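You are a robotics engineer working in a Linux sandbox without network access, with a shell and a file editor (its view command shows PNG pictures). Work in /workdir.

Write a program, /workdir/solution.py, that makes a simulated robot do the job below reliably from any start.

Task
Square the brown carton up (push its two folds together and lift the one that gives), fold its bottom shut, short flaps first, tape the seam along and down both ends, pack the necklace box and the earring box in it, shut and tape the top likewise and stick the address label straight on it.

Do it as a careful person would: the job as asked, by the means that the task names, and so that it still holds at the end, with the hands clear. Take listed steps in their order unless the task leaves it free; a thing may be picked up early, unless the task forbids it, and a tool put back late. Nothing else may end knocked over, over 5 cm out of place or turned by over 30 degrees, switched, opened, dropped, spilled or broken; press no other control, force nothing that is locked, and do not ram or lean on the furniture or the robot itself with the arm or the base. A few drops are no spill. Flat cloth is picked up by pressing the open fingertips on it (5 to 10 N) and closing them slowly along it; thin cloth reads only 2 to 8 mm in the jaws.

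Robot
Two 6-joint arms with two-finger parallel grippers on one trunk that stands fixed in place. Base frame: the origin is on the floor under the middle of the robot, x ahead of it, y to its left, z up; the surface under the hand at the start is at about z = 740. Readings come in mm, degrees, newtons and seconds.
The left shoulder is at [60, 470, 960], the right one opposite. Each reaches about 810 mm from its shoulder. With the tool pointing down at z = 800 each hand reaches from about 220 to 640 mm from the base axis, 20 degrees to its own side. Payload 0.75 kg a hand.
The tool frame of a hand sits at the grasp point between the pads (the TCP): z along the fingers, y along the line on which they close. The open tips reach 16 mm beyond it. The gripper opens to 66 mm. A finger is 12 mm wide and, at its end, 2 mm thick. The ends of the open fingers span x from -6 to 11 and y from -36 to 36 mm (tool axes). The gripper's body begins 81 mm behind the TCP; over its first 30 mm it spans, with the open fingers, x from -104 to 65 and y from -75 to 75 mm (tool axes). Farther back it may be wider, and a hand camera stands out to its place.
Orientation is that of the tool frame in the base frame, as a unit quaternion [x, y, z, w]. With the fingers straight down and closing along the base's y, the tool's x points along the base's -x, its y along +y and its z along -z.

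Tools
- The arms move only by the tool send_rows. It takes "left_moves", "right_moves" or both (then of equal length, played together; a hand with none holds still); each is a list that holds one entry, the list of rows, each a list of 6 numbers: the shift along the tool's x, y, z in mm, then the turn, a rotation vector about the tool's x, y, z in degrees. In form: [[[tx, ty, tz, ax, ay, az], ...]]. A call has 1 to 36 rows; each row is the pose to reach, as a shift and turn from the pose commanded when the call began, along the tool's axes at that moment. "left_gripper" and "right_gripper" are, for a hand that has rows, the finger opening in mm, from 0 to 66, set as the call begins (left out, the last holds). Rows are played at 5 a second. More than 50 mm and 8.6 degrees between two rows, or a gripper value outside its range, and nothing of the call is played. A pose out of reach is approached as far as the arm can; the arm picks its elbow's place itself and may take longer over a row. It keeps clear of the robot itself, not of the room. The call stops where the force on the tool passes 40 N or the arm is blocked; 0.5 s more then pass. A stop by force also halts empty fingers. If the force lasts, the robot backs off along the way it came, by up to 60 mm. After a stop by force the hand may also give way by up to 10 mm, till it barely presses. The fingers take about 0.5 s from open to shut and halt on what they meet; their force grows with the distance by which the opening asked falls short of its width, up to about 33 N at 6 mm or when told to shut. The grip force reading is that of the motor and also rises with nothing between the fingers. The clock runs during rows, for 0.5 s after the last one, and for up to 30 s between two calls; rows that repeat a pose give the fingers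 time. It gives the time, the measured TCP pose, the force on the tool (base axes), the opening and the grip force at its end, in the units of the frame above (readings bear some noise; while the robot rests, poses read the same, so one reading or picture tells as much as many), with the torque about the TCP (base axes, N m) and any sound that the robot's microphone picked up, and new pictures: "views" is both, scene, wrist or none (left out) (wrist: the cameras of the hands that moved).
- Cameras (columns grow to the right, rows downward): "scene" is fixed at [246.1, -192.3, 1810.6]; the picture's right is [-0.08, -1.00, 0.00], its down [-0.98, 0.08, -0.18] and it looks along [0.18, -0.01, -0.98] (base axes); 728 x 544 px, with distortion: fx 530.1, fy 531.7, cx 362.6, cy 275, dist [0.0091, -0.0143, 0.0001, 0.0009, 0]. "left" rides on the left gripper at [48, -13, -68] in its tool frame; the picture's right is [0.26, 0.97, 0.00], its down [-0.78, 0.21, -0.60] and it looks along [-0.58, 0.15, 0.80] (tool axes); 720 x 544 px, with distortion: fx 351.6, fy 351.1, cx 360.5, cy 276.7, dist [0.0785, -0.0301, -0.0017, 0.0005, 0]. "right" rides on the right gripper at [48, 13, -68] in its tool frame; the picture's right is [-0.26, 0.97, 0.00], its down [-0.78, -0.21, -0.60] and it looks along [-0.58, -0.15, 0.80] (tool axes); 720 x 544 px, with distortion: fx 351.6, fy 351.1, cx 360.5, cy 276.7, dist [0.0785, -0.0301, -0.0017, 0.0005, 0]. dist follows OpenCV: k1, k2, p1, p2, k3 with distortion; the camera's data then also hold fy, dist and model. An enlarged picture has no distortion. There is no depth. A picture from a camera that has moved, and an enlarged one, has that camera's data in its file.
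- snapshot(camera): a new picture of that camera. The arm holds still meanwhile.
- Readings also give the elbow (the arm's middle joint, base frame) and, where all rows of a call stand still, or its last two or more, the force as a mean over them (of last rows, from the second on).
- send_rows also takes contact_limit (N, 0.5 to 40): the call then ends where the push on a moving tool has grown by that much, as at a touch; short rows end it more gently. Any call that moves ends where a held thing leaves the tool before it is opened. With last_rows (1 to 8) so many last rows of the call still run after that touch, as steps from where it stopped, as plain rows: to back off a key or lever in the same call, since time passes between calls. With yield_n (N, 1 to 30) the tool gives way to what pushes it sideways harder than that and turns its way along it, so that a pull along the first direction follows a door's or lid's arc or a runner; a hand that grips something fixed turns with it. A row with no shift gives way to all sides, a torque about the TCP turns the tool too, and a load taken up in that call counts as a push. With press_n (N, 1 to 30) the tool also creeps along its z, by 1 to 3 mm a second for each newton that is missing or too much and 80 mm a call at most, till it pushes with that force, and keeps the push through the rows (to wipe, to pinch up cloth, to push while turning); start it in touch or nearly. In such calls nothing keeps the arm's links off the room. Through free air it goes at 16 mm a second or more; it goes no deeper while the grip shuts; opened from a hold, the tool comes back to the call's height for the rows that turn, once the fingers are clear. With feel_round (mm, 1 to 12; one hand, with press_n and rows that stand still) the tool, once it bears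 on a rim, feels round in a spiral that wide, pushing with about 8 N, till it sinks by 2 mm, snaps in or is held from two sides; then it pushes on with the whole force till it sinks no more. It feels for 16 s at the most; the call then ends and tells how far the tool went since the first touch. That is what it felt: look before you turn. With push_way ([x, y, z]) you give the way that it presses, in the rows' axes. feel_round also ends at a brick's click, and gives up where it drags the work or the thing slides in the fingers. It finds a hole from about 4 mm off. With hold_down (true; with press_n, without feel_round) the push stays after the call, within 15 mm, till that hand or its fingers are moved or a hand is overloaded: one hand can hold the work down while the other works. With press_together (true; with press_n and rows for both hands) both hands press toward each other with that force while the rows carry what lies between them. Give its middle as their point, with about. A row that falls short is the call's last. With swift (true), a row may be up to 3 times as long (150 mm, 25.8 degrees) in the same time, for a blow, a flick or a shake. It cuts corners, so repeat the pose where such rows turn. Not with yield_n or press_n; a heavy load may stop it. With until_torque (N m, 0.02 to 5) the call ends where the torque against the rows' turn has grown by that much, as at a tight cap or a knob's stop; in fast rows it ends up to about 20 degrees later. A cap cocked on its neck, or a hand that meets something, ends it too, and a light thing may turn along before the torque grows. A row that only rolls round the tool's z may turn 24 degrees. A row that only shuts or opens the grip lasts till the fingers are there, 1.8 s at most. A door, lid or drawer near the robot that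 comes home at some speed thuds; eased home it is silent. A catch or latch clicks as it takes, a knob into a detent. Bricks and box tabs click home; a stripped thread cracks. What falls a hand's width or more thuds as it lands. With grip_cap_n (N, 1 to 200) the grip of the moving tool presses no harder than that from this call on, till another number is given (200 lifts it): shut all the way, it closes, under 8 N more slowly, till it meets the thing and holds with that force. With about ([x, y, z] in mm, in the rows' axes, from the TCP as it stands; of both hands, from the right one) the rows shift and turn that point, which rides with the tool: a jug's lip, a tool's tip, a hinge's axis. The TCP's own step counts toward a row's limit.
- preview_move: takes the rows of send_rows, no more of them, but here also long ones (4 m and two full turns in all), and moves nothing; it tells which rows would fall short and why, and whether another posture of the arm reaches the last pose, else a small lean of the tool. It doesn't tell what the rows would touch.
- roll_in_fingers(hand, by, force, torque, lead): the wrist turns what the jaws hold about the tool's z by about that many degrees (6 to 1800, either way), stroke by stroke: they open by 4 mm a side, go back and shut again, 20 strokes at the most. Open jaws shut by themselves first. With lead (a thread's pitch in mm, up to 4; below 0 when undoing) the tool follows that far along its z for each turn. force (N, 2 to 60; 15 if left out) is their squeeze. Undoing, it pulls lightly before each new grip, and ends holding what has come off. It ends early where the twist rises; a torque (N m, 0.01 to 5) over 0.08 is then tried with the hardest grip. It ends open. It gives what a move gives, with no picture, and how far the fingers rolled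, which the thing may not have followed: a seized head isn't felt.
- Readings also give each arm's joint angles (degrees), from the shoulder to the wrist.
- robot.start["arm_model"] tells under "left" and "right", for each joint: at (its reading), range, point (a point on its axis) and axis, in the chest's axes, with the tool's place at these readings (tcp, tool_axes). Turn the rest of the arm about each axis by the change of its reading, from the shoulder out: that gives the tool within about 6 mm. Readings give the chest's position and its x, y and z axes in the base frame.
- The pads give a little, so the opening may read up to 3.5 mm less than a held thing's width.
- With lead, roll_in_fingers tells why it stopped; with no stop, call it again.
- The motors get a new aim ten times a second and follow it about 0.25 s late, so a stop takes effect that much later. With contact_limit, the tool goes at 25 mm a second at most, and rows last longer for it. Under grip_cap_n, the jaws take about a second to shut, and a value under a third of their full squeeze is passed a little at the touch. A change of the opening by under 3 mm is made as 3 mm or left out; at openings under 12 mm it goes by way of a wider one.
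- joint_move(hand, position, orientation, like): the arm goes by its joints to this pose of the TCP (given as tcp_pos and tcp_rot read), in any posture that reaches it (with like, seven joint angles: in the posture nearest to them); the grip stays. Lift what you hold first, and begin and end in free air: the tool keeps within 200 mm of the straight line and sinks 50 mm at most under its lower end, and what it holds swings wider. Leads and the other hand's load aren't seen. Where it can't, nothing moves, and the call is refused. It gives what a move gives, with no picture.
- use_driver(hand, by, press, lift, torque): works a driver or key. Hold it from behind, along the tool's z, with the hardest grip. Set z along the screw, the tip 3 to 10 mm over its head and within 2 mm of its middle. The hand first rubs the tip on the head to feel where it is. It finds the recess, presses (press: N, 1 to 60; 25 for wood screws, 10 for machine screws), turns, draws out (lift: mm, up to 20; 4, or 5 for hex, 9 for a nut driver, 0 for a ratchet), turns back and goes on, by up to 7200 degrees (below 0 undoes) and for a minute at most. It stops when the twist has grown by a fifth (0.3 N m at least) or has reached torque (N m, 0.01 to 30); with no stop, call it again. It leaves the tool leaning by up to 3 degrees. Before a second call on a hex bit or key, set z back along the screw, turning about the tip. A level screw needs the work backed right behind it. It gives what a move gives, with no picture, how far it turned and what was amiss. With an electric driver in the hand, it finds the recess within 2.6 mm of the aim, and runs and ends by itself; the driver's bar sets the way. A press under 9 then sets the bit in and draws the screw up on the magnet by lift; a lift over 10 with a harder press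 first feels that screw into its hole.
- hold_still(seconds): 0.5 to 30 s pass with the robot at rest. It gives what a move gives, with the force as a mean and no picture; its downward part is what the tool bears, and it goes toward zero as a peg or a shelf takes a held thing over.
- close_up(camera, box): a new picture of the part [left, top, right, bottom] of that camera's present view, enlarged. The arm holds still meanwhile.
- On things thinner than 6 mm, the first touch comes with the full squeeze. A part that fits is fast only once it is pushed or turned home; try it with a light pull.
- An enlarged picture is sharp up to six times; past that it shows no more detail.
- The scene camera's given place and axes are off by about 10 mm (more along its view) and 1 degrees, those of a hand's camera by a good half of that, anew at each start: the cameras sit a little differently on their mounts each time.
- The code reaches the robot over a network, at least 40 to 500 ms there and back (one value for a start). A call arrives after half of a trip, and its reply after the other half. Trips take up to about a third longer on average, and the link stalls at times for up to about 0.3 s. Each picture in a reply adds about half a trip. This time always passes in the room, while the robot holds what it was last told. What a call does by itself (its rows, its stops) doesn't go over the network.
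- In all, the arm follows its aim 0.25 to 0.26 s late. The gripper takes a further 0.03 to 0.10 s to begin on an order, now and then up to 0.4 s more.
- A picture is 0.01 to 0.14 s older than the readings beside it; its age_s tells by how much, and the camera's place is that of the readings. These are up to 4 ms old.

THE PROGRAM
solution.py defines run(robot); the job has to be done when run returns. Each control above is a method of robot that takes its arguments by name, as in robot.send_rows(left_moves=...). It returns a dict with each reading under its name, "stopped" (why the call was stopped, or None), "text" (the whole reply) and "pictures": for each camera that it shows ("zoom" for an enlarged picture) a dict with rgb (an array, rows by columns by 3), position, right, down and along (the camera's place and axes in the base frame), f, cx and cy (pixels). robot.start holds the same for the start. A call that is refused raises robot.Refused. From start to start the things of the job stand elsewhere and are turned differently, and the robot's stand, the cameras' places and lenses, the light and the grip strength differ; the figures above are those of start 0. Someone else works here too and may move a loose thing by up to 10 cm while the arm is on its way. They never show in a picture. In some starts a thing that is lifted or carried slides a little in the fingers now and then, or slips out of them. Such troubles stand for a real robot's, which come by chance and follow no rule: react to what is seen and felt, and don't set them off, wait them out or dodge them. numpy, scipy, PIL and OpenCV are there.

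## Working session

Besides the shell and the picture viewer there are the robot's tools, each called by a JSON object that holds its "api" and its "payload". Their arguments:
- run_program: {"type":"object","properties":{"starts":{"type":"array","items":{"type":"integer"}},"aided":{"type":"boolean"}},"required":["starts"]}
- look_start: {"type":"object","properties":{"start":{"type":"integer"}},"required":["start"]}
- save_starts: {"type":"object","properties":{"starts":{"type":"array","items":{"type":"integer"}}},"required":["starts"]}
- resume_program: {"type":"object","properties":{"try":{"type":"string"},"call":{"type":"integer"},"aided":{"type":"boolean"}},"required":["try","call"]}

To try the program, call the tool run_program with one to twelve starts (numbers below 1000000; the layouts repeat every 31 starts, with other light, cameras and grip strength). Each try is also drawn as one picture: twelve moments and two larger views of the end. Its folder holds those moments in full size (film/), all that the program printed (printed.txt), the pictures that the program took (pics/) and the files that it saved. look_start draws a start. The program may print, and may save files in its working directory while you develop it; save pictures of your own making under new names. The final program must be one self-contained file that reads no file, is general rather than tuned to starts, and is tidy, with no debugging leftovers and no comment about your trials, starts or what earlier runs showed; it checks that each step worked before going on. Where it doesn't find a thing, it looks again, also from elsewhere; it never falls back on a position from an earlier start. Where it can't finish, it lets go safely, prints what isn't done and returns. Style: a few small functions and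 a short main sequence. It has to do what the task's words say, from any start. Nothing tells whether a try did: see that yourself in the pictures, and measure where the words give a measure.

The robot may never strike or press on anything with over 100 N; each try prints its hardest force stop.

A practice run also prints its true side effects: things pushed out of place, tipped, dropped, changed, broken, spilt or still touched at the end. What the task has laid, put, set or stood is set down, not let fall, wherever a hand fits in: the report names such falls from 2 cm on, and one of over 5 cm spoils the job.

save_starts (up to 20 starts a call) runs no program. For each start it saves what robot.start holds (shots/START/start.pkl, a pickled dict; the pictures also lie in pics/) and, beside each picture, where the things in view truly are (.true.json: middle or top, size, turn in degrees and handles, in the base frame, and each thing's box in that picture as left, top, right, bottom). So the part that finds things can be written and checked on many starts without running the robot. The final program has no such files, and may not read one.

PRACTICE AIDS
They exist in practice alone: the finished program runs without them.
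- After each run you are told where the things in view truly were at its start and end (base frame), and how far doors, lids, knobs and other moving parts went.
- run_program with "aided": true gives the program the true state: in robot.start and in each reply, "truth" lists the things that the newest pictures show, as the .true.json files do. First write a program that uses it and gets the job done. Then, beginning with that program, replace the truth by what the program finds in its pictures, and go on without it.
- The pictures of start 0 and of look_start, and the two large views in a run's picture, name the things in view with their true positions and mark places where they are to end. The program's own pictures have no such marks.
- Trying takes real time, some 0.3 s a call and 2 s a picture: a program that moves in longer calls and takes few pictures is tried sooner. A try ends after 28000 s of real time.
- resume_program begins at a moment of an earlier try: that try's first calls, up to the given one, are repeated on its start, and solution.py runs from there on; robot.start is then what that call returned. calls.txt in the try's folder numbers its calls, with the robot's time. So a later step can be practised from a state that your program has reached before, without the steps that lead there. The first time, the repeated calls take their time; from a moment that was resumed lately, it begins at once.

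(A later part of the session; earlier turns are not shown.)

{"api": "run_program", "payload": {"starts": [3,7,13,1,4,8,12,15,22,27], "aided": true}}

```text
start 3: the program ran to its end; ended at 407 s after 186 calls; force stops 0; side effects: none; picture: runs/091_start3/film.png
truly, at the start (base frame, mm): brown carton middle [462.0, -119.0, 742.0], turned -68.0 degrees; necklace box middle [415.0, 78.0, 755.0], turned -114.0 degrees; brown carton inside top [421.0, -136.0, 818.0], turned -68.0 degrees; earring box middle [337.0, 200.0, 757.0], turned -150.0 degrees; address label middle [602.0, 91.0, 815.0], turned -80.0 degrees; brown carton left bottom flap middle [372.0, -123.0, 748.0], turned to 0.0 degrees (shut 90.0, open 0.0); brown carton front bottom flap middle [380.0, -152.0, 742.0], turned to 0.0 degrees (shut 90.0, open 0.0); brown carton left wall middle [451.0, -91.0, 748.0], turned to 2.0 degrees (shut 90.0, open 0.0); brown carton back bottom flap middle [435.0, -291.0, 751.0], turned to 0.0 degrees (shut 90.0, open 0.0); duster middle [386.0, 402.0, 760.0], its own corners [[372.0, 421.0, 741.0], [335.0, 330.0, 746.0], [440.0, 340.0, 741.0], [442.0, 512.0, 741.0]], 18% lying open; brown carton back wall middle [518.0, -259.0, 751.0], turned to 178.0 degrees (shut 90.0, open 0.0); brown carton left top flap middle [530.0, -60.0, 748.0], turned to 0.0 degrees (shut 90.0, open 0.0); label feeder middle [639.0, 98.0, 777.0], turned -80.0 degrees; brown carton front top flap middle [545.0, -86.0, 742.0], turned to 0.0 degrees (shut 90.0, open 0.0); brown carton back top flap middle [600.0, -226.0, 751.0], turned to 0.0 degrees (shut 90.0, open 0.0); silver dip jar middle [435.0, 550.0, 770.0], turned -90.0 degrees
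truly, at the end (base frame, mm): brown carton middle [463.0, -115.0, 742.0], turned -69.0 degrees; necklace box middle [462.0, 199.0, 755.0], turned -135.0 degrees; brown carton inside top [422.0, -131.0, 818.0], turned -69.0 degrees; earring box middle [337.0, 200.0, 757.0], turned -150.0 degrees; address label middle [602.0, 91.0, 815.0], turned -80.0 degrees; red tape gun middle [491.0, -486.0, 767.0], turned 32.0 degrees; brown carton right bottom flap middle [447.0, -313.0, 744.0], turned to -0.0 degrees (shut 90.0, open 0.0); brown carton back bottom flap middle [433.0, -286.0, 751.0], turned to 0.0 degrees (shut 90.0, open 0.0); brown carton right wall middle [527.0, -284.0, 744.0], turned to 2.0 degrees (shut 90.0, open 0.0); brown carton back wall middle [516.0, -255.0, 751.0], turned to 178.0 degrees (shut 90.0, open 0.0); brown carton right top flap middle [606.0, -254.0, 744.0], turned to -0.0 degrees (shut 90.0, open 0.0); brown carton back top flap middle [599.0, -224.0, 751.0], turned to 0.0 degrees (shut 90.0, open 0.0); brown carton front bottom flap middle [380.0, -146.0, 742.0], turned to 0.0 degrees (shut 90.0, open 0.0); brown carton left bottom flap middle [373.0, -116.0, 748.0], turned to 0.0 degrees (shut 90.0, open 0.0); brown carton left wall middle [453.0, -87.0, 748.0], turned to 2.0 degrees (shut 90.0, open 0.0)
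truly, parts that move: brown carton left bottom flap turns from 90 (shut) to 0 (open) degrees: 0 at the start, 0 to 0 on the way, 0 at the end; brown carton front bottom flap turns from 90 (shut) to 0 (open) degrees: 0 at the start, 0 to 0 on the way, 0 at the end; brown carton left wall turns from 90 (shut) to 0 (open) degrees: 2 at the start, 2 to 2 on the way, 2 at the end; brown carton back bottom flap turns from 90 (shut) to 0 (open) degrees: 0 at the start, 0 to 0 on the way, 0 at the end; brown carton back wall turns from 90 (shut) to 0 (open) degrees: 178 at the start, 178 to 178 on the way, 178 at the end; brown carton left top flap turns from 90 (shut) to 0 (open) degrees: 0 at the start, 0 to 0 on the way, 0 at the end; brown carton front top flap turns from 90 (shut) to 0 (open) degrees: 0 at the start, 0 to 0 on the way, 0 at the end; brown carton back top flap turns from 90 (shut) to 0 (open) degrees: 0 at the start, 0 to 0 on the way, 0 at the end
  call 141 ['drag_gun', 'engage', '_logged_measure', 'measure']
Trying again: the tape gun is not seen.
  call 162 ['drag_gun', 'engage', '_logged_measure', 'measure']
Trying again: the tape gun is not seen.
  call 183 ['drag_gun', 'engage', '_logged_measure', 'measure']
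FAILED 1 make room Lost('the tape gun is not seen')
calls 186 robot s 402 real s 1107 cpu 164 MB 305

start 7: the program ran to its end; ended at 2334 s after 924 calls; force stops 0; side effects: none; picture: runs/091_start7/film.png
truly, at the start (base frame, mm): brown carton middle [415.0, -60.0, 742.0], turned -89.0 degrees; necklace box middle [366.0, 119.0, 755.0], turned -120.0 degrees; brown carton inside top [371.0, -61.0, 818.0], turned -89.0 degrees; earring box middle [341.0, 282.0, 757.0], turned -69.0 degrees; address label middle [501.0, 226.0, 815.0], turned -122.0 degrees; label feeder middle [533.0, 206.0, 777.0], turned -122.0 degrees; brown carton left bottom flap middle [330.0, -32.0, 748.0], turned to 0.0 degrees (shut 90.0, open 0.0); brown carton front bottom flap middle [327.0, -62.0, 742.0], turned to 0.0 degrees (shut 90.0, open 0.0); brown carton left wall middle [415.0, -30.0, 748.0], turned to 2.0 degrees (shut 90.0, open 0.0); brown carton back bottom flap middle [330.0, -212.0, 751.0], turned to 0.0 degrees (shut 90.0, open 0.0); brown carton back wall middle [419.0, -210.0, 751.0], turned to 178.0 degrees (shut 90.0, open 0.0); brown carton left top flap middle [500.0, -28.0, 748.0], turned to 0.0 degrees (shut 90.0, open 0.0); brown carton front top flap middle [504.0, -58.0, 742.0], turned to 0.0 degrees (shut 90.0, open 0.0); brown carton back top flap middle [508.0, -208.0, 751.0], turned to 0.0 degrees (shut 90.0, open 0.0); duster middle [336.0, 502.0, 760.0], its own corners [[322.0, 521.0, 741.0], [285.0, 430.0, 746.0], [390.0, 440.0, 741.0], [392.0, 612.0, 741.0]], 18% lying open
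truly, at the end (base frame, mm): brown carton middle [447.0, 23.0, 792.0], turned -51.0 degrees; address label middle [501.0, 226.0, 815.0], turned -122.0 degrees; brown carton right top flap middle [432.0, -82.0, 839.0], turned to 90.0 degrees (shut 90.0, open 0.0); brown carton left top flap middle [347.0, 26.0, 839.0], turned to 90.0 degrees (shut 90.0, open 0.0); brown carton right wall middle [457.0, -111.0, 792.0], turned to 87.8 degrees (shut 90.0, open 0.0); brown carton left wall middle [321.0, 55.0, 792.0], turned to 87.8 degrees (shut 90.0, open 0.0); carton leaflet middle [731.0, -118.0, 873.0], turned -83.0 degrees; brown carton back top flap middle [361.0, -55.0, 843.0], turned to 90.3 degrees (shut 90.0, open 0.0); brown carton front top flap middle [417.0, -1.0, 843.0], turned to 90.3 degrees (shut 90.0, open 0.0); red tape gun middle [435.0, -463.0, 769.0], turned 18.0 degrees; brown carton back wall middle [332.0, -79.0, 792.0], turned to 92.2 degrees (shut 90.0, open 0.0); label feeder middle [533.0, 206.0, 777.0], turned -122.0 degrees; pen pot middle [795.0, -480.0, 789.0], turned 110.0 degrees; duster middle [336.0, 502.0, 760.0], its own corners [[322.0, 521.0, 741.0], [285.0, 430.0, 746.0], [390.0, 440.0, 741.0], [392.0, 612.0, 741.0]], 18% lying open
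truly, parts that move: brown carton left bottom flap turns from 90 (shut) to 0 (open) degrees: 0 at the start, 0 to 160.5 on the way, 89.7 at the end; brown carton front bottom flap turns from 90 (shut) to 0 (open) degrees: 0 at the start, -2.2 to 90.5 on the way, 90 at the end; brown carton left wall turns from 90 (shut) to 0 (open) degrees: 2 at the start, 2 to 135 on the way, 87.8 at the end; brown carton back bottom flap turns from 90 (shut) to 0 (open) degrees: 0 at the start, -3.3 to 90.5 on the way, 90 at the end; brown carton back wall turns from 90 (shut) to 0 (open) degrees: 178 at the start, 45 to 178 on the way, 92.2 at the end; brown carton left top flap turns from 90 (shut) to 0 (open) degrees: 0 at the start, 0 to 144.1 on the way, 90 at the end; brown carton front top flap turns from 90 (shut) to 0 (open) degrees: 0 at the start, -38.4 to 90.3 on the way, 90.3 at the end; brown carton back top flap turns from 90 (shut) to 0 (open) degrees: 0 at the start, -35.5 to 90.3 on the way, 90.3 at the end
  STOP 540s call 206 stopped in row 2 (right hand): the held thing left the tool; the commanded pose is now the
  call 322 ['shut_and_tape']
Trying again: a part of the seam has no tape.
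  STOP 1430s call 539 stopped in row 5 (left hand): the held thing left the tool; the commanded pose is now the 
  call 541 ['engage', 'travel', 'swing', 'play']
Trying again: stopped in row 5 (left hand): the held thing left the tool.
  call 759 ['shut_top', 'shut_and_tape']
Trying again: a part of the seam has no tape.
  call 840 ['shut_top', 'shut_and_tape']
Trying again: a part of the seam has no tape.
  call 921 ['shut_top', 'shut_and_tape']
FAILED 6 fold and tape the top Trouble('a part of the seam has no tape')
calls 924 robot s 2332 real s 5181 cpu 530 MB 317

start 13: the program ran to its end; ended at 1512 s after 625 calls; force stops 0; side effects: none; picture: runs/091_start13/film.png
truly, at the start (base frame, mm): brown carton middle [427.0, -158.0, 742.0], turned -87.0 degrees; necklace box middle [468.0, 36.0, 755.0], turned 142.0 degrees; brown carton inside top [382.0, -160.0, 818.0], turned -87.0 degrees; earring box middle [361.0, 168.0, 757.0], turned 55.0 degrees; address label middle [573.0, 146.0, 815.0], turned -88.0 degrees; brown carton left bottom flap middle [340.0, -132.0, 748.0], turned to 0.0 degrees (shut 90.0, open 0.0); brown carton front bottom flap middle [338.0, -163.0, 742.0], turned to 0.0 degrees (shut 90.0, open 0.0); brown carton left wall middle [425.0, -128.0, 748.0], turned to 2.0 degrees (shut 90.0, open 0.0); label feeder middle [611.0, 147.0, 777.0], turned -88.0 degrees; brown carton back bottom flap middle [345.0, -312.0, 751.0], turned to 0.0 degrees (shut 90.0, open 0.0); brown carton back wall middle [434.0, -308.0, 751.0], turned to 178.0 degrees (shut 90.0, open 0.0); brown carton left top flap middle [510.0, -124.0, 748.0], turned to 0.0 degrees (shut 90.0, open 0.0); duster middle [436.0, 402.0, 760.0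], its own corners [[422.0, 421.0, 741.0], [385.0, 330.0, 746.0], [490.0, 340.0, 741.0], [492.0, 512.0, 741.0]], 18% lying open; brown carton front top flap middle [515.0, -154.0, 742.0], turned to 0.0 degrees (shut 90.0, open 0.0); brown carton back top flap middle [523.0, -304.0, 751.0], turned to 0.0 degrees (shut 90.0, open 0.0)
truly, at the end (base frame, mm): brown carton middle [471.0, 17.0, 792.0], turned -52.0 degrees; address label middle [441.0, -3.0, 845.0], turned -142.0 degrees
truly, parts that move: brown carton left bottom flap turns from 90 (shut) to 0 (open) degrees: 0 at the start, 0 to 156.8 on the way, 89.7 at the end; brown carton front bottom flap turns from 90 (shut) to 0 (open) degrees: 0 at the start, -2.3 to 90.6 on the way, 90 at the end; brown carton left wall turns from 90 (shut) to 0 (open) degrees: 2 at the start, 2 to 135 on the way, 88.7 at the end; brown carton back bottom flap turns from 90 (shut) to 0 (open) degrees: 0 at the start, -4.1 to 90.7 on the way, 90 at the end; brown carton back wall turns from 90 (shut) to 0 (open) degrees: 178 at the start, 45 to 178 on the way, 91.3 at the end; brown carton left top flap turns from 90 (shut) to 0 (open) degrees: 0 at the start, 0 to 158.9 on the way, 96.5 at the end; brown carton front top flap turns from 90 (shut) to 0 (open) degrees: 0 at the start, -38.9 to 90.6 on the way, 90.5 at the end; brown carton back top flap turns from 90 (shut) to 0 (open) degrees: 0 at the start, -39.3 to 90.5 on the way, 90.4 at the end
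ALL STEPS RAN
calls 625 robot s 1508 real s 3813 cpu 388 MB 305

start 1: the program ran to its end; ended at 1653 s after 663 calls; force stops 0; side effects: none; picture: runs/091_start1/film.png
truly, at the start (base frame, mm): brown carton middle [491.0, -74.0, 742.0], turned -79.0 degrees; necklace box middle [311.0, 116.0, 755.0], turned -21.0 degrees; brown carton inside top [447.0, -83.0, 818.0], turned -79.0 degrees; earring box middle [447.0, 111.0, 757.0], turned 6.0 degrees; address label middle [578.0, 132.0, 815.0], turned -65.0 degrees; brown carton left bottom flap middle [402.0, -61.0, 748.0], turned to 0.0 degrees (shut 90.0, open 0.0); brown carton front bottom flap middle [404.0, -91.0, 742.0], turned to 0.0 degrees (shut 90.0, open 0.0); brown carton left wall middle [485.0, -44.0, 748.0], turned to 2.0 degrees (shut 90.0, open 0.0); brown carton back bottom flap middle [433.0, -238.0, 751.0], turned to 0.0 degrees (shut 90.0, open 0.0); brown carton back wall middle [520.0, -221.0, 751.0], turned to 178.0 degrees (shut 90.0, open 0.0); brown carton left top flap middle [568.0, -28.0, 748.0], turned to 0.0 degrees (shut 90.0, open 0.0); brown carton front top flap middle [578.0, -57.0, 742.0], turned to 0.0 degrees (shut 90.0, open 0.0); brown carton back top flap middle [607.0, -204.0, 751.0], turned to 0.0 degrees (shut 90.0, open 0.0); duster middle [386.0, 452.0, 760.0], its own corners [[372.0, 471.0, 741.0], [335.0, 380.0, 746.0], [440.0, 390.0, 741.0], [442.0, 562.0, 741.0]], 18% lying open; label feeder middle [612.0, 148.0, 777.0], turned -65.0 degrees; red tape gun middle [435.0, -432.0, 769.0], turned 17.0 degrees
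truly, at the end (base frame, mm): brown carton middle [492.0, 6.0, 792.0], turned -55.0 degrees; address label middle [458.0, -15.0, 845.0], turned -145.0 degrees
truly, parts that move: brown carton left bottom flap turns from 90 (shut) to 0 (open) degrees: 0 at the start, 0 to 157.8 on the way, 89.7 at the end; brown carton front bottom flap turns from 90 (shut) to 0 (open) degrees: 0 at the start, -2.3 to 90.6 on the way, 90 at the end; brown carton left wall turns from 90 (shut) to 0 (open) degrees: 2 at the start, 2 to 135 on the way, 88.3 at the end; brown carton back bottom flap turns from 90 (shut) to 0 (open) degrees: 0 at the start, -4 to 90.5 on the way, 90 at the end; brown carton back wall turns from 90 (shut) to 0 (open) degrees: 178 at the start, 45 to 178 on the way, 91.7 at the end; brown carton left top flap turns from 90 (shut) to 0 (open) degrees: 0 at the start, 0 to 143.8 on the way, 90 at the end; brown carton front top flap turns from 90 (shut) to 0 (open) degrees: 0 at the start, -34.6 to 90.4 on the way, 90.3 at the end; brown carton back top flap turns from 90 (shut) to 0 (open) degrees: 0 at the start, -40.5 to 90.4 on the way, 90.3 at the end
  STOP 526s call 220 stopped in row 1 (right hand): the held thing left the tool; the commanded pose is now the
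  STOP 1224s call 481 stopped in row 2 (right hand): the held thing left the tool; the commanded pose is now the
ALL STEPS RAN
calls 663 robot s 1650 real s 4004 cpu 402 MB 321

start 4: the program ran to its end; ended at 1983 s after 691 calls; force stops 0; side effects: none; picture: runs/091_start4/film.png
truly, at the start (base frame, mm): brown carton middle [374.0, -121.0, 742.0], turned -64.0 degrees; necklace box middle [346.0, 95.0, 755.0], turned -117.0 degrees; brown carton inside top [335.0, -141.0, 818.0], turned -64.0 degrees; earring box middle [353.0, 212.0, 757.0], turned 83.0 degrees; address label middle [524.0, 168.0, 815.0], turned -75.0 degrees; brown carton left wall middle [361.0, -94.0, 748.0], turned to 2.0 degrees (shut 90.0, open 0.0); brown carton left bottom flap middle [285.0, -132.0, 748.0], turned to 0.0 degrees (shut 90.0, open 0.0); label feeder middle [561.0, 179.0, 777.0], turned -75.0 degrees; brown carton back wall middle [441.0, -255.0, 751.0], turned to 178.0 degrees (shut 90.0, open 0.0); brown carton front bottom flap middle [295.0, -161.0, 742.0], turned to 0.0 degrees (shut 90.0, open 0.0); brown carton left top flap middle [437.0, -56.0, 748.0], turned to 0.0 degrees (shut 90.0, open 0.0); brown carton front top flap middle [454.0, -82.0, 742.0], turned to 0.0 degrees (shut 90.0, open 0.0); brown carton back bottom flap middle [362.0, -295.0, 751.0], turned to 0.0 degrees (shut 90.0, open 0.0); brown carton back top flap middle [521.0, -216.0, 751.0], turned to 0.0 degrees (shut 90.0, open 0.0); duster middle [386.0, 452.0, 760.0], its own corners [[372.0, 471.0, 741.0], [335.0, 380.0, 746.0], [440.0, 390.0, 741.0], [442.0, 562.0, 741.0]], 18% lying open; carton leaflet middle [764.0, -111.0, 873.0], turned -86.0 degrees
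truly, at the end (base frame, mm): brown carton middle [456.0, 5.0, 792.0], turned -53.0 degrees; necklace box middle [422.0, -18.0, 762.0], turned 36.0 degrees; address label middle [524.0, 168.0, 815.0], turned -75.0 degrees; red tape gun middle [571.0, -481.0, 769.0], turned 99.0 degrees; brown carton right wall middle [460.0, -129.0, 792.0], turned to 87.8 degrees (shut 90.0, open 0.0); brown carton right top flap middle [436.0, -99.0, 839.0], turned to 90.0 degrees (shut 90.0, open 0.0); pen pot middle [845.0, -530.0, 789.0], turned 110.0 degrees; brown carton back top flap middle [367.0, -69.0, 843.0], turned to 90.3 degrees (shut 90.0, open 0.0); brown carton back wall middle [336.0, -92.0, 792.0], turned to 92.2 degrees (shut 90.0, open 0.0)
truly, parts that move: brown carton left wall turns from 90 (shut) to 0 (open) degrees: 2 at the start, 2 to 135 on the way, 87.8 at the end; brown carton left bottom flap turns from 90 (shut) to 0 (open) degrees: 0 at the start, 0 to 161.3 on the way, 89.7 at the end; brown carton back wall turns from 90 (shut) to 0 (open) degrees: 178 at the start, 45 to 178 on the way, 92.2 at the end; brown carton front bottom flap turns from 90 (shut) to 0 (open) degrees: 0 at the start, -2.3 to 90.5 on the way, 90 at the end; brown carton left top flap turns from 90 (shut) to 0 (open) degrees: 0 at the start, 0 to 143.8 on the way, 90 at the end; brown carton front top flap turns from 90 (shut) to 0 (open) degrees: 0 at the start, -40.6 to 90.3 on the way, 90.3 at the end; brown carton back bottom flap turns from 90 (shut) to 0 (open) degrees: 0 at the start, -3.6 to 90.5 on the way, 90 at the end; brown carton back top flap turns from 90 (shut) to 0 (open) degrees: 0 at the start, -36.7 to 90.3 on the way, 90.3 at the end
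  STOP 624s call 216 stopped in row 2 (right hand): the held thing left the tool; the commanded pose is now the
  call 398 ['pack_boxes', 'pack_item', 'pick_item']
Trying again: the necklace box has moved.
  call 591 ['shut_and_tape', 'tape_near_half', '_logged_measure', 'measure']
Trying again: the carton is not seen.
  call 671 ['shut_and_tape', 'tape_near_half', '_logged_measure', 'measure']
Trying again: the carton is not seen.
  STOP 1978s call 686 stopped in row 4 (right hand): the held thing left the tool; the commanded pose is now the
  call 688 ['go', 'follow', 'follow', 'play']
FAILED 6 fold and tape the top Dropped('stopped in row 4 (right hand): the held thing left the tool')
calls 691 robot s 1981 real s 4531 cpu 439 MB 302

start 8: the program ran to its end; ended at 479 s after 191 calls; force stops 0; side effects: none; picture: runs/091_start8/film.png
truly, at the start (base frame, mm): brown carton middle [429.0, -135.0, 742.0], turned -93.0 degrees; necklace box middle [293.0, 44.0, 755.0], turned 175.0 degrees; brown carton inside top [384.0, -133.0, 818.0], turned -93.0 degrees; earring box middle [383.0, 49.0, 757.0], turned -175.0 degrees; address label middle [477.0, 121.0, 815.0], turned -114.0 degrees; brown carton back wall middle [420.0, -285.0, 751.0], turned to 178.0 degrees (shut 90.0, open 0.0); brown carton back bottom flap middle [331.0, -280.0, 751.0], turned to 0.0 degrees (shut 90.0, open 0.0); brown carton back top flap middle [508.0, -290.0, 751.0], turned to 0.0 degrees (shut 90.0, open 0.0); brown carton front bottom flap middle [340.0, -130.0, 742.0], turned to 0.0 degrees (shut 90.0, open 0.0); brown carton left wall middle [431.0, -105.0, 748.0], turned to 2.0 degrees (shut 90.0, open 0.0); brown carton left bottom flap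 middle [346.0, -100.0, 748.0], turned to 0.0 degrees (shut 90.0, open 0.0); brown carton front top flap middle [518.0, -141.0, 742.0], turned to 0.0 degrees (shut 90.0, open 0.0); brown carton left top flap middle [515.0, -111.0, 748.0], turned to 0.0 degrees (shut 90.0, open 0.0); red tape gun middle [486.0, -464.0, 769.0], turned 2.0 degrees; label feeder middle [511.0, 105.0, 777.0], turned -114.0 degrees; carton leaflet middle [792.0, -149.0, 873.0], turned -86.0 degrees
truly, at the end (base frame, mm): brown carton middle [467.0, -245.0, 742.0], turned -90.0 degrees; necklace box middle [265.0, 148.0, 755.0], turned 179.0 degrees; brown carton inside top [423.0, -245.0, 819.0], turned -90.0 degrees; earring box middle [364.0, 211.0, 757.0], turned 90.0 degrees; address label middle [477.0, 121.0, 815.0], turned -114.0 degrees
truly, parts that move: brown carton back wall turns from 90 (shut) to 0 (open) degrees: 178 at the start, 178 to 178 on the way, 178 at the end; brown carton back bottom flap turns from 90 (shut) to 0 (open) degrees: 0 at the start, 0 to 0 on the way, 0 at the end; brown carton back top flap turns from 90 (shut) to 0 (open) degrees: 0 at the start, 0 to 0 on the way, 0 at the end; brown carton front bottom flap turns from 90 (shut) to 0 (open) degrees: 0 at the start, -0.1 to 0 on the way, -0.1 at the end; brown carton left wall turns from 90 (shut) to 0 (open) degrees: 2 at the start, 2 to 2 on the way, 2 at the end; brown carton left bottom flap turns from 90 (shut) to 0 (open) degrees: 0 at the start, 0 to 0.5 on the way, 0.4 at the end; brown carton front top flap turns from 90 (shut) to 0 (open) degrees: 0 at the start, 0 to 0 on the way, 0 at the end; brown carton left top flap turns from 90 (shut) to 0 (open) degrees: 0 at the start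, 0 to 0 on the way, 0 at the end
  call 160 ['engage', 'planner', '_logged_plan', '__init__']
Trying again: the left hand has no room to work.
  call 174 ['engage', 'planner', '_logged_plan', '__init__']
Trying again: the left hand has no room to work.
  call 188 ['engage', 'planner', '_logged_plan', '__init__']
FAILED 2 square the carton up NoWay('the left hand has no room to work')
calls 191 robot s 444 real s 1236 cpu 176 MB 306

start 12: the program ran to its end; ended at 1244 s after 485 calls; force stops 0; side effects: none; picture: runs/091_start12/film.png
truly, at the start (base frame, mm): brown carton middle [502.0, -131.0, 742.0], turned -117.0 degrees; necklace box middle [397.0, 148.0, 755.0], turned 124.0 degrees; brown carton inside top [462.0, -111.0, 818.0], turned -117.0 degrees; earring box middle [541.0, 213.0, 757.0], turned -92.0 degrees; address label middle [605.0, 92.0, 815.0], turned -95.0 degrees; brown carton back bottom flap middle [356.0, -225.0, 751.0], turned to 0.0 degrees (shut 90.0, open 0.0); brown carton front bottom flap middle [423.0, -91.0, 742.0], turned to 0.0 degrees (shut 90.0, open 0.0); brown carton left bottom flap middle [440.0, -66.0, 748.0], turned to 0.0 degrees (shut 90.0, open 0.0); brown carton back wall middle [435.0, -265.0, 751.0], turned to 178.0 degrees (shut 90.0, open 0.0); brown carton left wall middle [516.0, -104.0, 748.0], turned to 2.0 degrees (shut 90.0, open 0.0); duster middle [435.0, 452.0, 760.0], its own corners [[422.0, 471.0, 741.0], [384.0, 380.0, 746.0], [490.0, 391.0, 741.0], [491.0, 562.0, 741.0]], 18% lying open; label feeder middle [643.0, 89.0, 777.0], turned -95.0 degrees; brown carton back top flap middle [514.0, -305.0, 751.0], turned to 0.0 degrees (shut 90.0, open 0.0); brown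 carton left top flap middle [592.0, -142.0, 748.0], turned to 0.0 degrees (shut 90.0, open 0.0); brown carton front top flap middle [582.0, -171.0, 742.0], turned to 0.0 degrees (shut 90.0, open 0.0)
truly, at the end (base frame, mm): brown carton middle [468.0, -173.0, 742.0], turned -92.0 degrees; necklace box middle [405.0, 246.0, 755.0], turned -135.0 degrees; brown carton inside top [424.0, -172.0, 818.0], turned -92.0 degrees; earring box middle [541.0, 213.0, 757.0], turned -92.0 degrees; address label middle [605.0, 92.0, 815.0], turned -95.0 degrees
truly, parts that move: brown carton back bottom flap turns from 90 (shut) to 0 (open) degrees: 0 at the start, 0 to 0 on the way, 0 at the end; brown carton front bottom flap turns from 90 (shut) to 0 (open) degrees: 0 at the start, 0 to 0 on the way, 0 at the end; brown carton left bottom flap turns from 90 (shut) to 0 (open) degrees: 0 at the start, 0 to 0 on the way, 0 at the end; brown carton back wall turns from 90 (shut) to 0 (open) degrees: 178 at the start, 178 to 178 on the way, 178 at the end; brown carton left wall turns from 90 (shut) to 0 (open) degrees: 2 at the start, 2 to 2 on the way, 2 at the end; brown carton back top flap turns from 90 (shut) to 0 (open) degrees: 0 at the start, 0 to 0 on the way, 0 at the end; brown carton left top flap turns from 90 (shut) to 0 (open) degrees: 0 at the start, 0 to 0 on the way, 0 at the end; brown carton front top flap turns from 90 (shut) to 0 (open) degrees: 0 at the start, 0 to 0 on the way, 0 at the end
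  call 217 ['square_carton']
Trying again: square up did not work.
  call 343 ['square_carton']
Trying again: square up did not work.
  call 482 ['square_carton']
FAILED 2 square the carton up Trouble('square up did not work')
calls 485 robot s 1230 real s 3536 cpu 1177 MB 486

start 15: the program ran to its end; ended at 1471 s after 546 calls; force stops 0; side effects: none; picture: runs/091_start15/film.png
truly, at the start (base frame, mm): brown carton middle [401.0, -67.0, 742.0], turned -97.0 degrees; necklace box middle [377.0, 185.0, 755.0], turned -130.0 degrees; brown carton inside top [357.0, -62.0, 818.0], turned -97.0 degrees; earring box middle [332.0, 294.0, 757.0], turned 110.0 degrees; address label middle [520.0, 235.0, 815.0], turned -89.0 degrees; brown carton left bottom flap middle [321.0, -27.0, 748.0], turned to 0.0 degrees (shut 90.0, open 0.0); brown carton front bottom flap middle [313.0, -56.0, 742.0], turned to 0.0 degrees (shut 90.0, open 0.0); brown carton left wall middle [405.0, -37.0, 748.0], turned to 2.0 degrees (shut 90.0, open 0.0); brown carton back bottom flap middle [294.0, -205.0, 751.0], turned to 0.0 degrees (shut 90.0, open 0.0); label feeder middle [558.0, 235.0, 777.0], turned -89.0 degrees; brown carton back wall middle [382.0, -216.0, 751.0], turned to 178.0 degrees (shut 90.0, open 0.0); brown carton left top flap middle [489.0, -48.0, 748.0], turned to 0.0 degrees (shut 90.0, open 0.0); brown carton front top flap middle [489.0, -79.0, 742.0], turned to 0.0 degrees (shut 90.0, open 0.0); duster middle [336.0, 502.0, 760.0], its own corners [[322.0, 521.0, 741.0], [285.0, 430.0, 746.0], [390.0, 440.0, 741.0], [392.0, 612.0, 741.0]], 18% lying open; brown carton back top flap middle [470.0, -227.0, 751.0], turned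 to 0.0 degrees (shut 90.0, open 0.0)
truly, at the end (base frame, mm): brown carton middle [334.0, -129.0, 866.0], turned -50.0 degrees; necklace box middle [292.0, 214.0, 755.0], turned -90.0 degrees; brown carton inside top [393.0, -80.0, 911.0], turned -50.0 degrees; earring box middle [332.0, 294.0, 757.0], turned 110.0 degrees; address label middle [520.0, 235.0, 815.0], turned -89.0 degrees; brown carton left bottom flap middle [350.0, -29.0, 911.0], turned to 93.2 degrees (shut 90.0, open 0.0); brown carton left wall middle [327.0, 1.0, 866.0], turned to 88.5 degrees (shut 90.0, open 0.0); brown carton front bottom flap middle [364.0, -105.0, 917.0], turned to 90.4 degrees (shut 90.0, open 0.0); brown carton back bottom flap middle [426.0, -58.0, 917.0], turned to 90.5 degrees (shut 90.0, open 0.0); brown carton left top flap middle [327.0, 1.0, 782.0], turned to 0.0 degrees (shut 90.0, open 0.0); brown carton back wall middle [455.0, -34.0, 866.0], turned to 91.5 degrees (shut 90.0, open 0.0); brown carton right bottom flap middle [439.0, -134.0, 910.0], turned to 94.9 degrees (shut 90.0, open 0.0); brown carton front top flap middle [335.0, -129.0, 778.0], turned to 0.6 degrees (shut 90.0, open 0.0); brown carton back top flap middle [454.0, -34.0, 778.0], turned to 0.9 degrees (shut 90.0, open 0.0); brown carton right wall middle [463.0, -163.0, 866.0], turned to 88.5 degrees (shut 90.0, open 0.0)
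truly, parts that move: brown carton left bottom flap turns from 90 (shut) to 0 (open) degrees: 0 at the start, 0 to 154.8 on the way, 93.2 at the end; brown carton front bottom flap turns from 90 (shut) to 0 (open) degrees: 0 at the start, -2 to 90.5 on the way, 90.4 at the end; brown carton left wall turns from 90 (shut) to 0 (open) degrees: 2 at the start, 2 to 135 on the way, 88.5 at the end; brown carton back bottom flap turns from 90 (shut) to 0 (open) degrees: 0 at the start, -3.1 to 90.5 on the way, 90.5 at the end; brown carton back wall turns from 90 (shut) to 0 (open) degrees: 178 at the start, 45 to 178 on the way, 91.5 at the end; brown carton left top flap turns from 90 (shut) to 0 (open) degrees: 0 at the start, 0 to 0 on the way, 0 at the end; brown carton front top flap turns from 90 (shut) to 0 (open) degrees: 0 at the start, 0 to 5.3 on the way, 0.6 at the end; brown carton back top flap turns from 90 (shut) to 0 (open) degrees: 0 at the start, -1.4 to 1.7 on the way, 0.9 at the end
  call 330 ['shut_and_tape']
Trying again: a part of the seam has no tape.
  call 450 ['shut_and_tape']
Trying again: a part of the seam has no tape.
  call 543 ['shut_and_tape']
FAILED 3 fold and tape the bottom Trouble('a part of the seam has no tape')
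calls 546 robot s 1468 real s 3667 cpu 339 MB 306

start 22: the program ran to its end; ended at 1329 s after 513 calls; force stops 1, the hardest at 40 N; side effects: none; picture: runs/091_start22/film.png
truly, at the start (base frame, mm): brown carton middle [441.0, -93.0, 742.0], turned -120.0 degrees; necklace box middle [350.0, 136.0, 755.0], turned -107.0 degrees; brown carton inside top [403.0, -70.0, 818.0], turned -120.0 degrees; earring box middle [451.0, 307.0, 757.0], turned 72.0 degrees; address label middle [568.0, 312.0, 815.0], turned -124.0 degrees; label feeder middle [599.0, 291.0, 777.0], turned -124.0 degrees; brown carton left bottom flap middle [383.0, -24.0, 748.0], turned to 0.0 degrees (shut 90.0, open 0.0); brown carton back bottom flap middle [289.0, -177.0, 751.0], turned to 0.0 degrees (shut 90.0, open 0.0); brown carton front bottom flap middle [365.0, -48.0, 742.0], turned to 0.0 degrees (shut 90.0, open 0.0); brown carton back wall middle [365.0, -222.0, 751.0], turned to 178.0 degrees (shut 90.0, open 0.0); brown carton left wall middle [457.0, -67.0, 748.0], turned to 2.0 degrees (shut 90.0, open 0.0); duster middle [386.0, 552.0, 760.0], its own corners [[372.0, 571.0, 741.0], [335.0, 480.0, 746.0], [440.0, 490.0, 741.0], [442.0, 662.0, 741.0]], 18% lying open; brown carton back top flap middle [442.0, -267.0, 751.0], turned to 0.0 degrees (shut 90.0, open 0.0); brown carton left top flap middle [530.0, -110.0, 748.0], turned to 0.0 degrees (shut 90.0, open 0.0); brown carton front top flap middle [518.0, -138.0, 742.0], turned to 0.0 degrees (shut 90.0, open 0.0)
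truly, at the end (base frame, mm): brown carton middle [460.0, 21.0, 792.0], turned -49.0 degrees; necklace box middle [345.0, 347.0, 755.0], turned 0.0 degrees; brown carton inside top [402.0, -29.0, 748.0], turned -49.0 degrees; earring box middle [451.0, 307.0, 757.0], turned 72.0 degrees; address label middle [568.0, 312.0, 815.0], turned -124.0 degrees; duster middle [386.0, 552.0, 760.0], its own corners [[372.0, 571.0, 741.0], [335.0, 480.0, 746.0], [440.0, 490.0, 741.0], [442.0, 662.0, 741.0]], 18% lying open; label feeder middle [599.0, 291.0, 777.0], turned -124.0 degrees; brown carton left wall middle [334.0, 50.0, 792.0], turned to 87.7 degrees (shut 90.0, open 0.0); brown carton left top flap middle [334.0, 50.0, 877.0], turned to 0.1 degrees (shut 90.0, open 0.0); brown carton left bottom flap middle [360.0, 22.0, 748.0], turned to 94.0 degrees (shut 90.0, open 0.0); brown carton front top flap middle [468.0, 28.0, 880.0], turned to -16.3 degrees (shut 90.0, open 0.0); brown carton front bottom flap middle [431.0, -4.0, 742.0], turned to 90.4 degrees (shut 90.0, open 0.0); silver dip jar middle [435.0, 700.0, 770.0], turned -90.0 degrees; wax pot middle [275.0, 705.0, 765.0], turned -90.0 degrees; brown carton back bottom flap middle [376.0, -58.0, 742.0], turned to 90.4 degrees (shut 90.0, open 0.0); brown carton back wall middle [347.0, -83.0, 792.0], turned to 92.3 degrees (shut 90.0, open 0.0)
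truly, parts that move: brown carton left bottom flap turns from 90 (shut) to 0 (open) degrees: 0 at the start, 0 to 159.8 on the way, 94 at the end; brown carton back bottom flap turns from 90 (shut) to 0 (open) degrees: 0 at the start, -4 to 90.6 on the way, 90.4 at the end; brown carton front bottom flap turns from 90 (shut) to 0 (open) degrees: 0 at the start, -2.2 to 90.5 on the way, 90.4 at the end; brown carton back wall turns from 90 (shut) to 0 (open) degrees: 178 at the start, 45 to 178 on the way, 92.3 at the end; brown carton left wall turns from 90 (shut) to 0 (open) degrees: 2 at the start, 2 to 135 on the way, 87.7 at the end; brown carton back top flap turns from 90 (shut) to 0 (open) degrees: 0 at the start, -39.6 to 1.6 on the way, -16.2 at the end; brown carton left top flap turns from 90 (shut) to 0 (open) degrees: 0 at the start, 0 to 0.1 on the way, 0.1 at the end; brown carton front top flap turns from 90 (shut) to 0 (open) degrees: 0 at the start, -37.9 to 8 on the way, -16.3 at the end
  STOP 319s call 125 stopped in row 9 (right hand): the force on the tool passed its limit at 40 N (the reading
  call 127 ['square_up', 'follow', 'follow', 'play']
Trying again: stopped in row 9 (right hand): the force on the tool passed its limit at 40 N (the readings are from after the stop).
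  call 436 ['pack_boxes', 'pack_item', 'pick_item']
Trying again: the necklace box has moved.
  call 473 ['pack_boxes', 'pack_item', 'pick_item']
Trying again: the necklace box has moved.
  call 510 ['pack_boxes', 'pack_item', 'pick_item']
FAILED 5 pack the two boxes Lost('the necklace box has moved')
calls 513 robot s 1325 real s 3309 cpu 377 MB 305

start 27: the program ran to its end; ended at 1553 s after 618 calls; force stops 0; side effects: none; picture: runs/091_start27/film.png
truly, at the start (base frame, mm): brown carton middle [416.0, -67.0, 742.0], turned -83.0 degrees; necklace box middle [344.0, 121.0, 755.0], turned 130.0 degrees; brown carton inside top [372.0, -73.0, 818.0], turned -83.0 degrees; earring box middle [309.0, 247.0, 757.0], turned 113.0 degrees; address label middle [514.0, 252.0, 815.0], turned -120.0 degrees; brown carton left bottom flap middle [328.0, -48.0, 748.0], turned to 0.0 degrees (shut 90.0, open 0.0); brown carton front bottom flap middle [328.0, -79.0, 742.0], turned to 0.0 degrees (shut 90.0, open 0.0); brown carton left wall middle [412.0, -37.0, 748.0], turned to 2.0 degrees (shut 90.0, open 0.0); brown carton back bottom flap middle [348.0, -227.0, 751.0], turned to 0.0 degrees (shut 90.0, open 0.0); label feeder middle [547.0, 233.0, 777.0], turned -120.0 degrees; brown carton left top flap middle [497.0, -26.0, 748.0], turned to 0.0 degrees (shut 90.0, open 0.0); brown carton back wall middle [436.0, -216.0, 751.0], turned to 178.0 degrees (shut 90.0, open 0.0); brown carton front top flap middle [504.0, -56.0, 742.0], turned to 0.0 degrees (shut 90.0, open 0.0); brown carton back top flap middle [524.0, -204.0, 751.0], turned to 0.0 degrees (shut 90.0, open 0.0); duster middle [385.0, 552.0, 760.0], its own corners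 [[372.0, 571.0, 741.0], [334.0, 480.0, 746.0], [440.0, 491.0, 741.0], [441.0, 662.0, 741.0]], 18% lying open; carton leaflet middle [697.0, -99.0, 873.0], turned -81.0 degrees
truly, at the end (base frame, mm): brown carton middle [462.0, 18.0, 792.0], turned -53.0 degrees; earring box middle [309.0, 247.0, 757.0], turned 113.0 degrees; address label middle [434.0, -5.0, 845.0], turned -142.0 degrees
truly, parts that move: brown carton left bottom flap turns from 90 (shut) to 0 (open) degrees: 0 at the start, 0 to 159.4 on the way, 89.7 at the end; brown carton front bottom flap turns from 90 (shut) to 0 (open) degrees: 0 at the start, -2.3 to 90.6 on the way, 90 at the end; brown carton left wall turns from 90 (shut) to 0 (open) degrees: 2 at the start, 2 to 135 on the way, 88.2 at the end; brown carton back bottom flap turns from 90 (shut) to 0 (open) degrees: 0 at the start, -3.6 to 90.7 on the way, 90 at the end; brown carton left top flap turns from 90 (shut) to 0 (open) degrees: 0 at the start, 0 to 157.8 on the way, 95.8 at the end; brown carton back wall turns from 90 (shut) to 0 (open) degrees: 178 at the start, 45 to 178 on the way, 91.8 at the end; brown carton front top flap turns from 90 (shut) to 0 (open) degrees: 0 at the start, -35.8 to 90.5 on the way, 90.4 at the end; brown carton back top flap turns from 90 (shut) to 0 (open) degrees: 0 at the start, -38.7 to 90.4 on the way, 90.3 at the end
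  STOP 492s call 197 stopped in row 2 (right hand): the held thing left the tool; the commanded pose is now the
  call 411 ['pick_item', 'engage', '_logged_measure', 'measure']
Trying again: the earring box is not seen.
  STOP 1184s call 461 stopped in row 2 (right hand): the held thing left the tool; the commanded pose is now the
ALL STEPS RAN
calls 618 robot s 1548 real s 3923 cpu 393 MB 320
```

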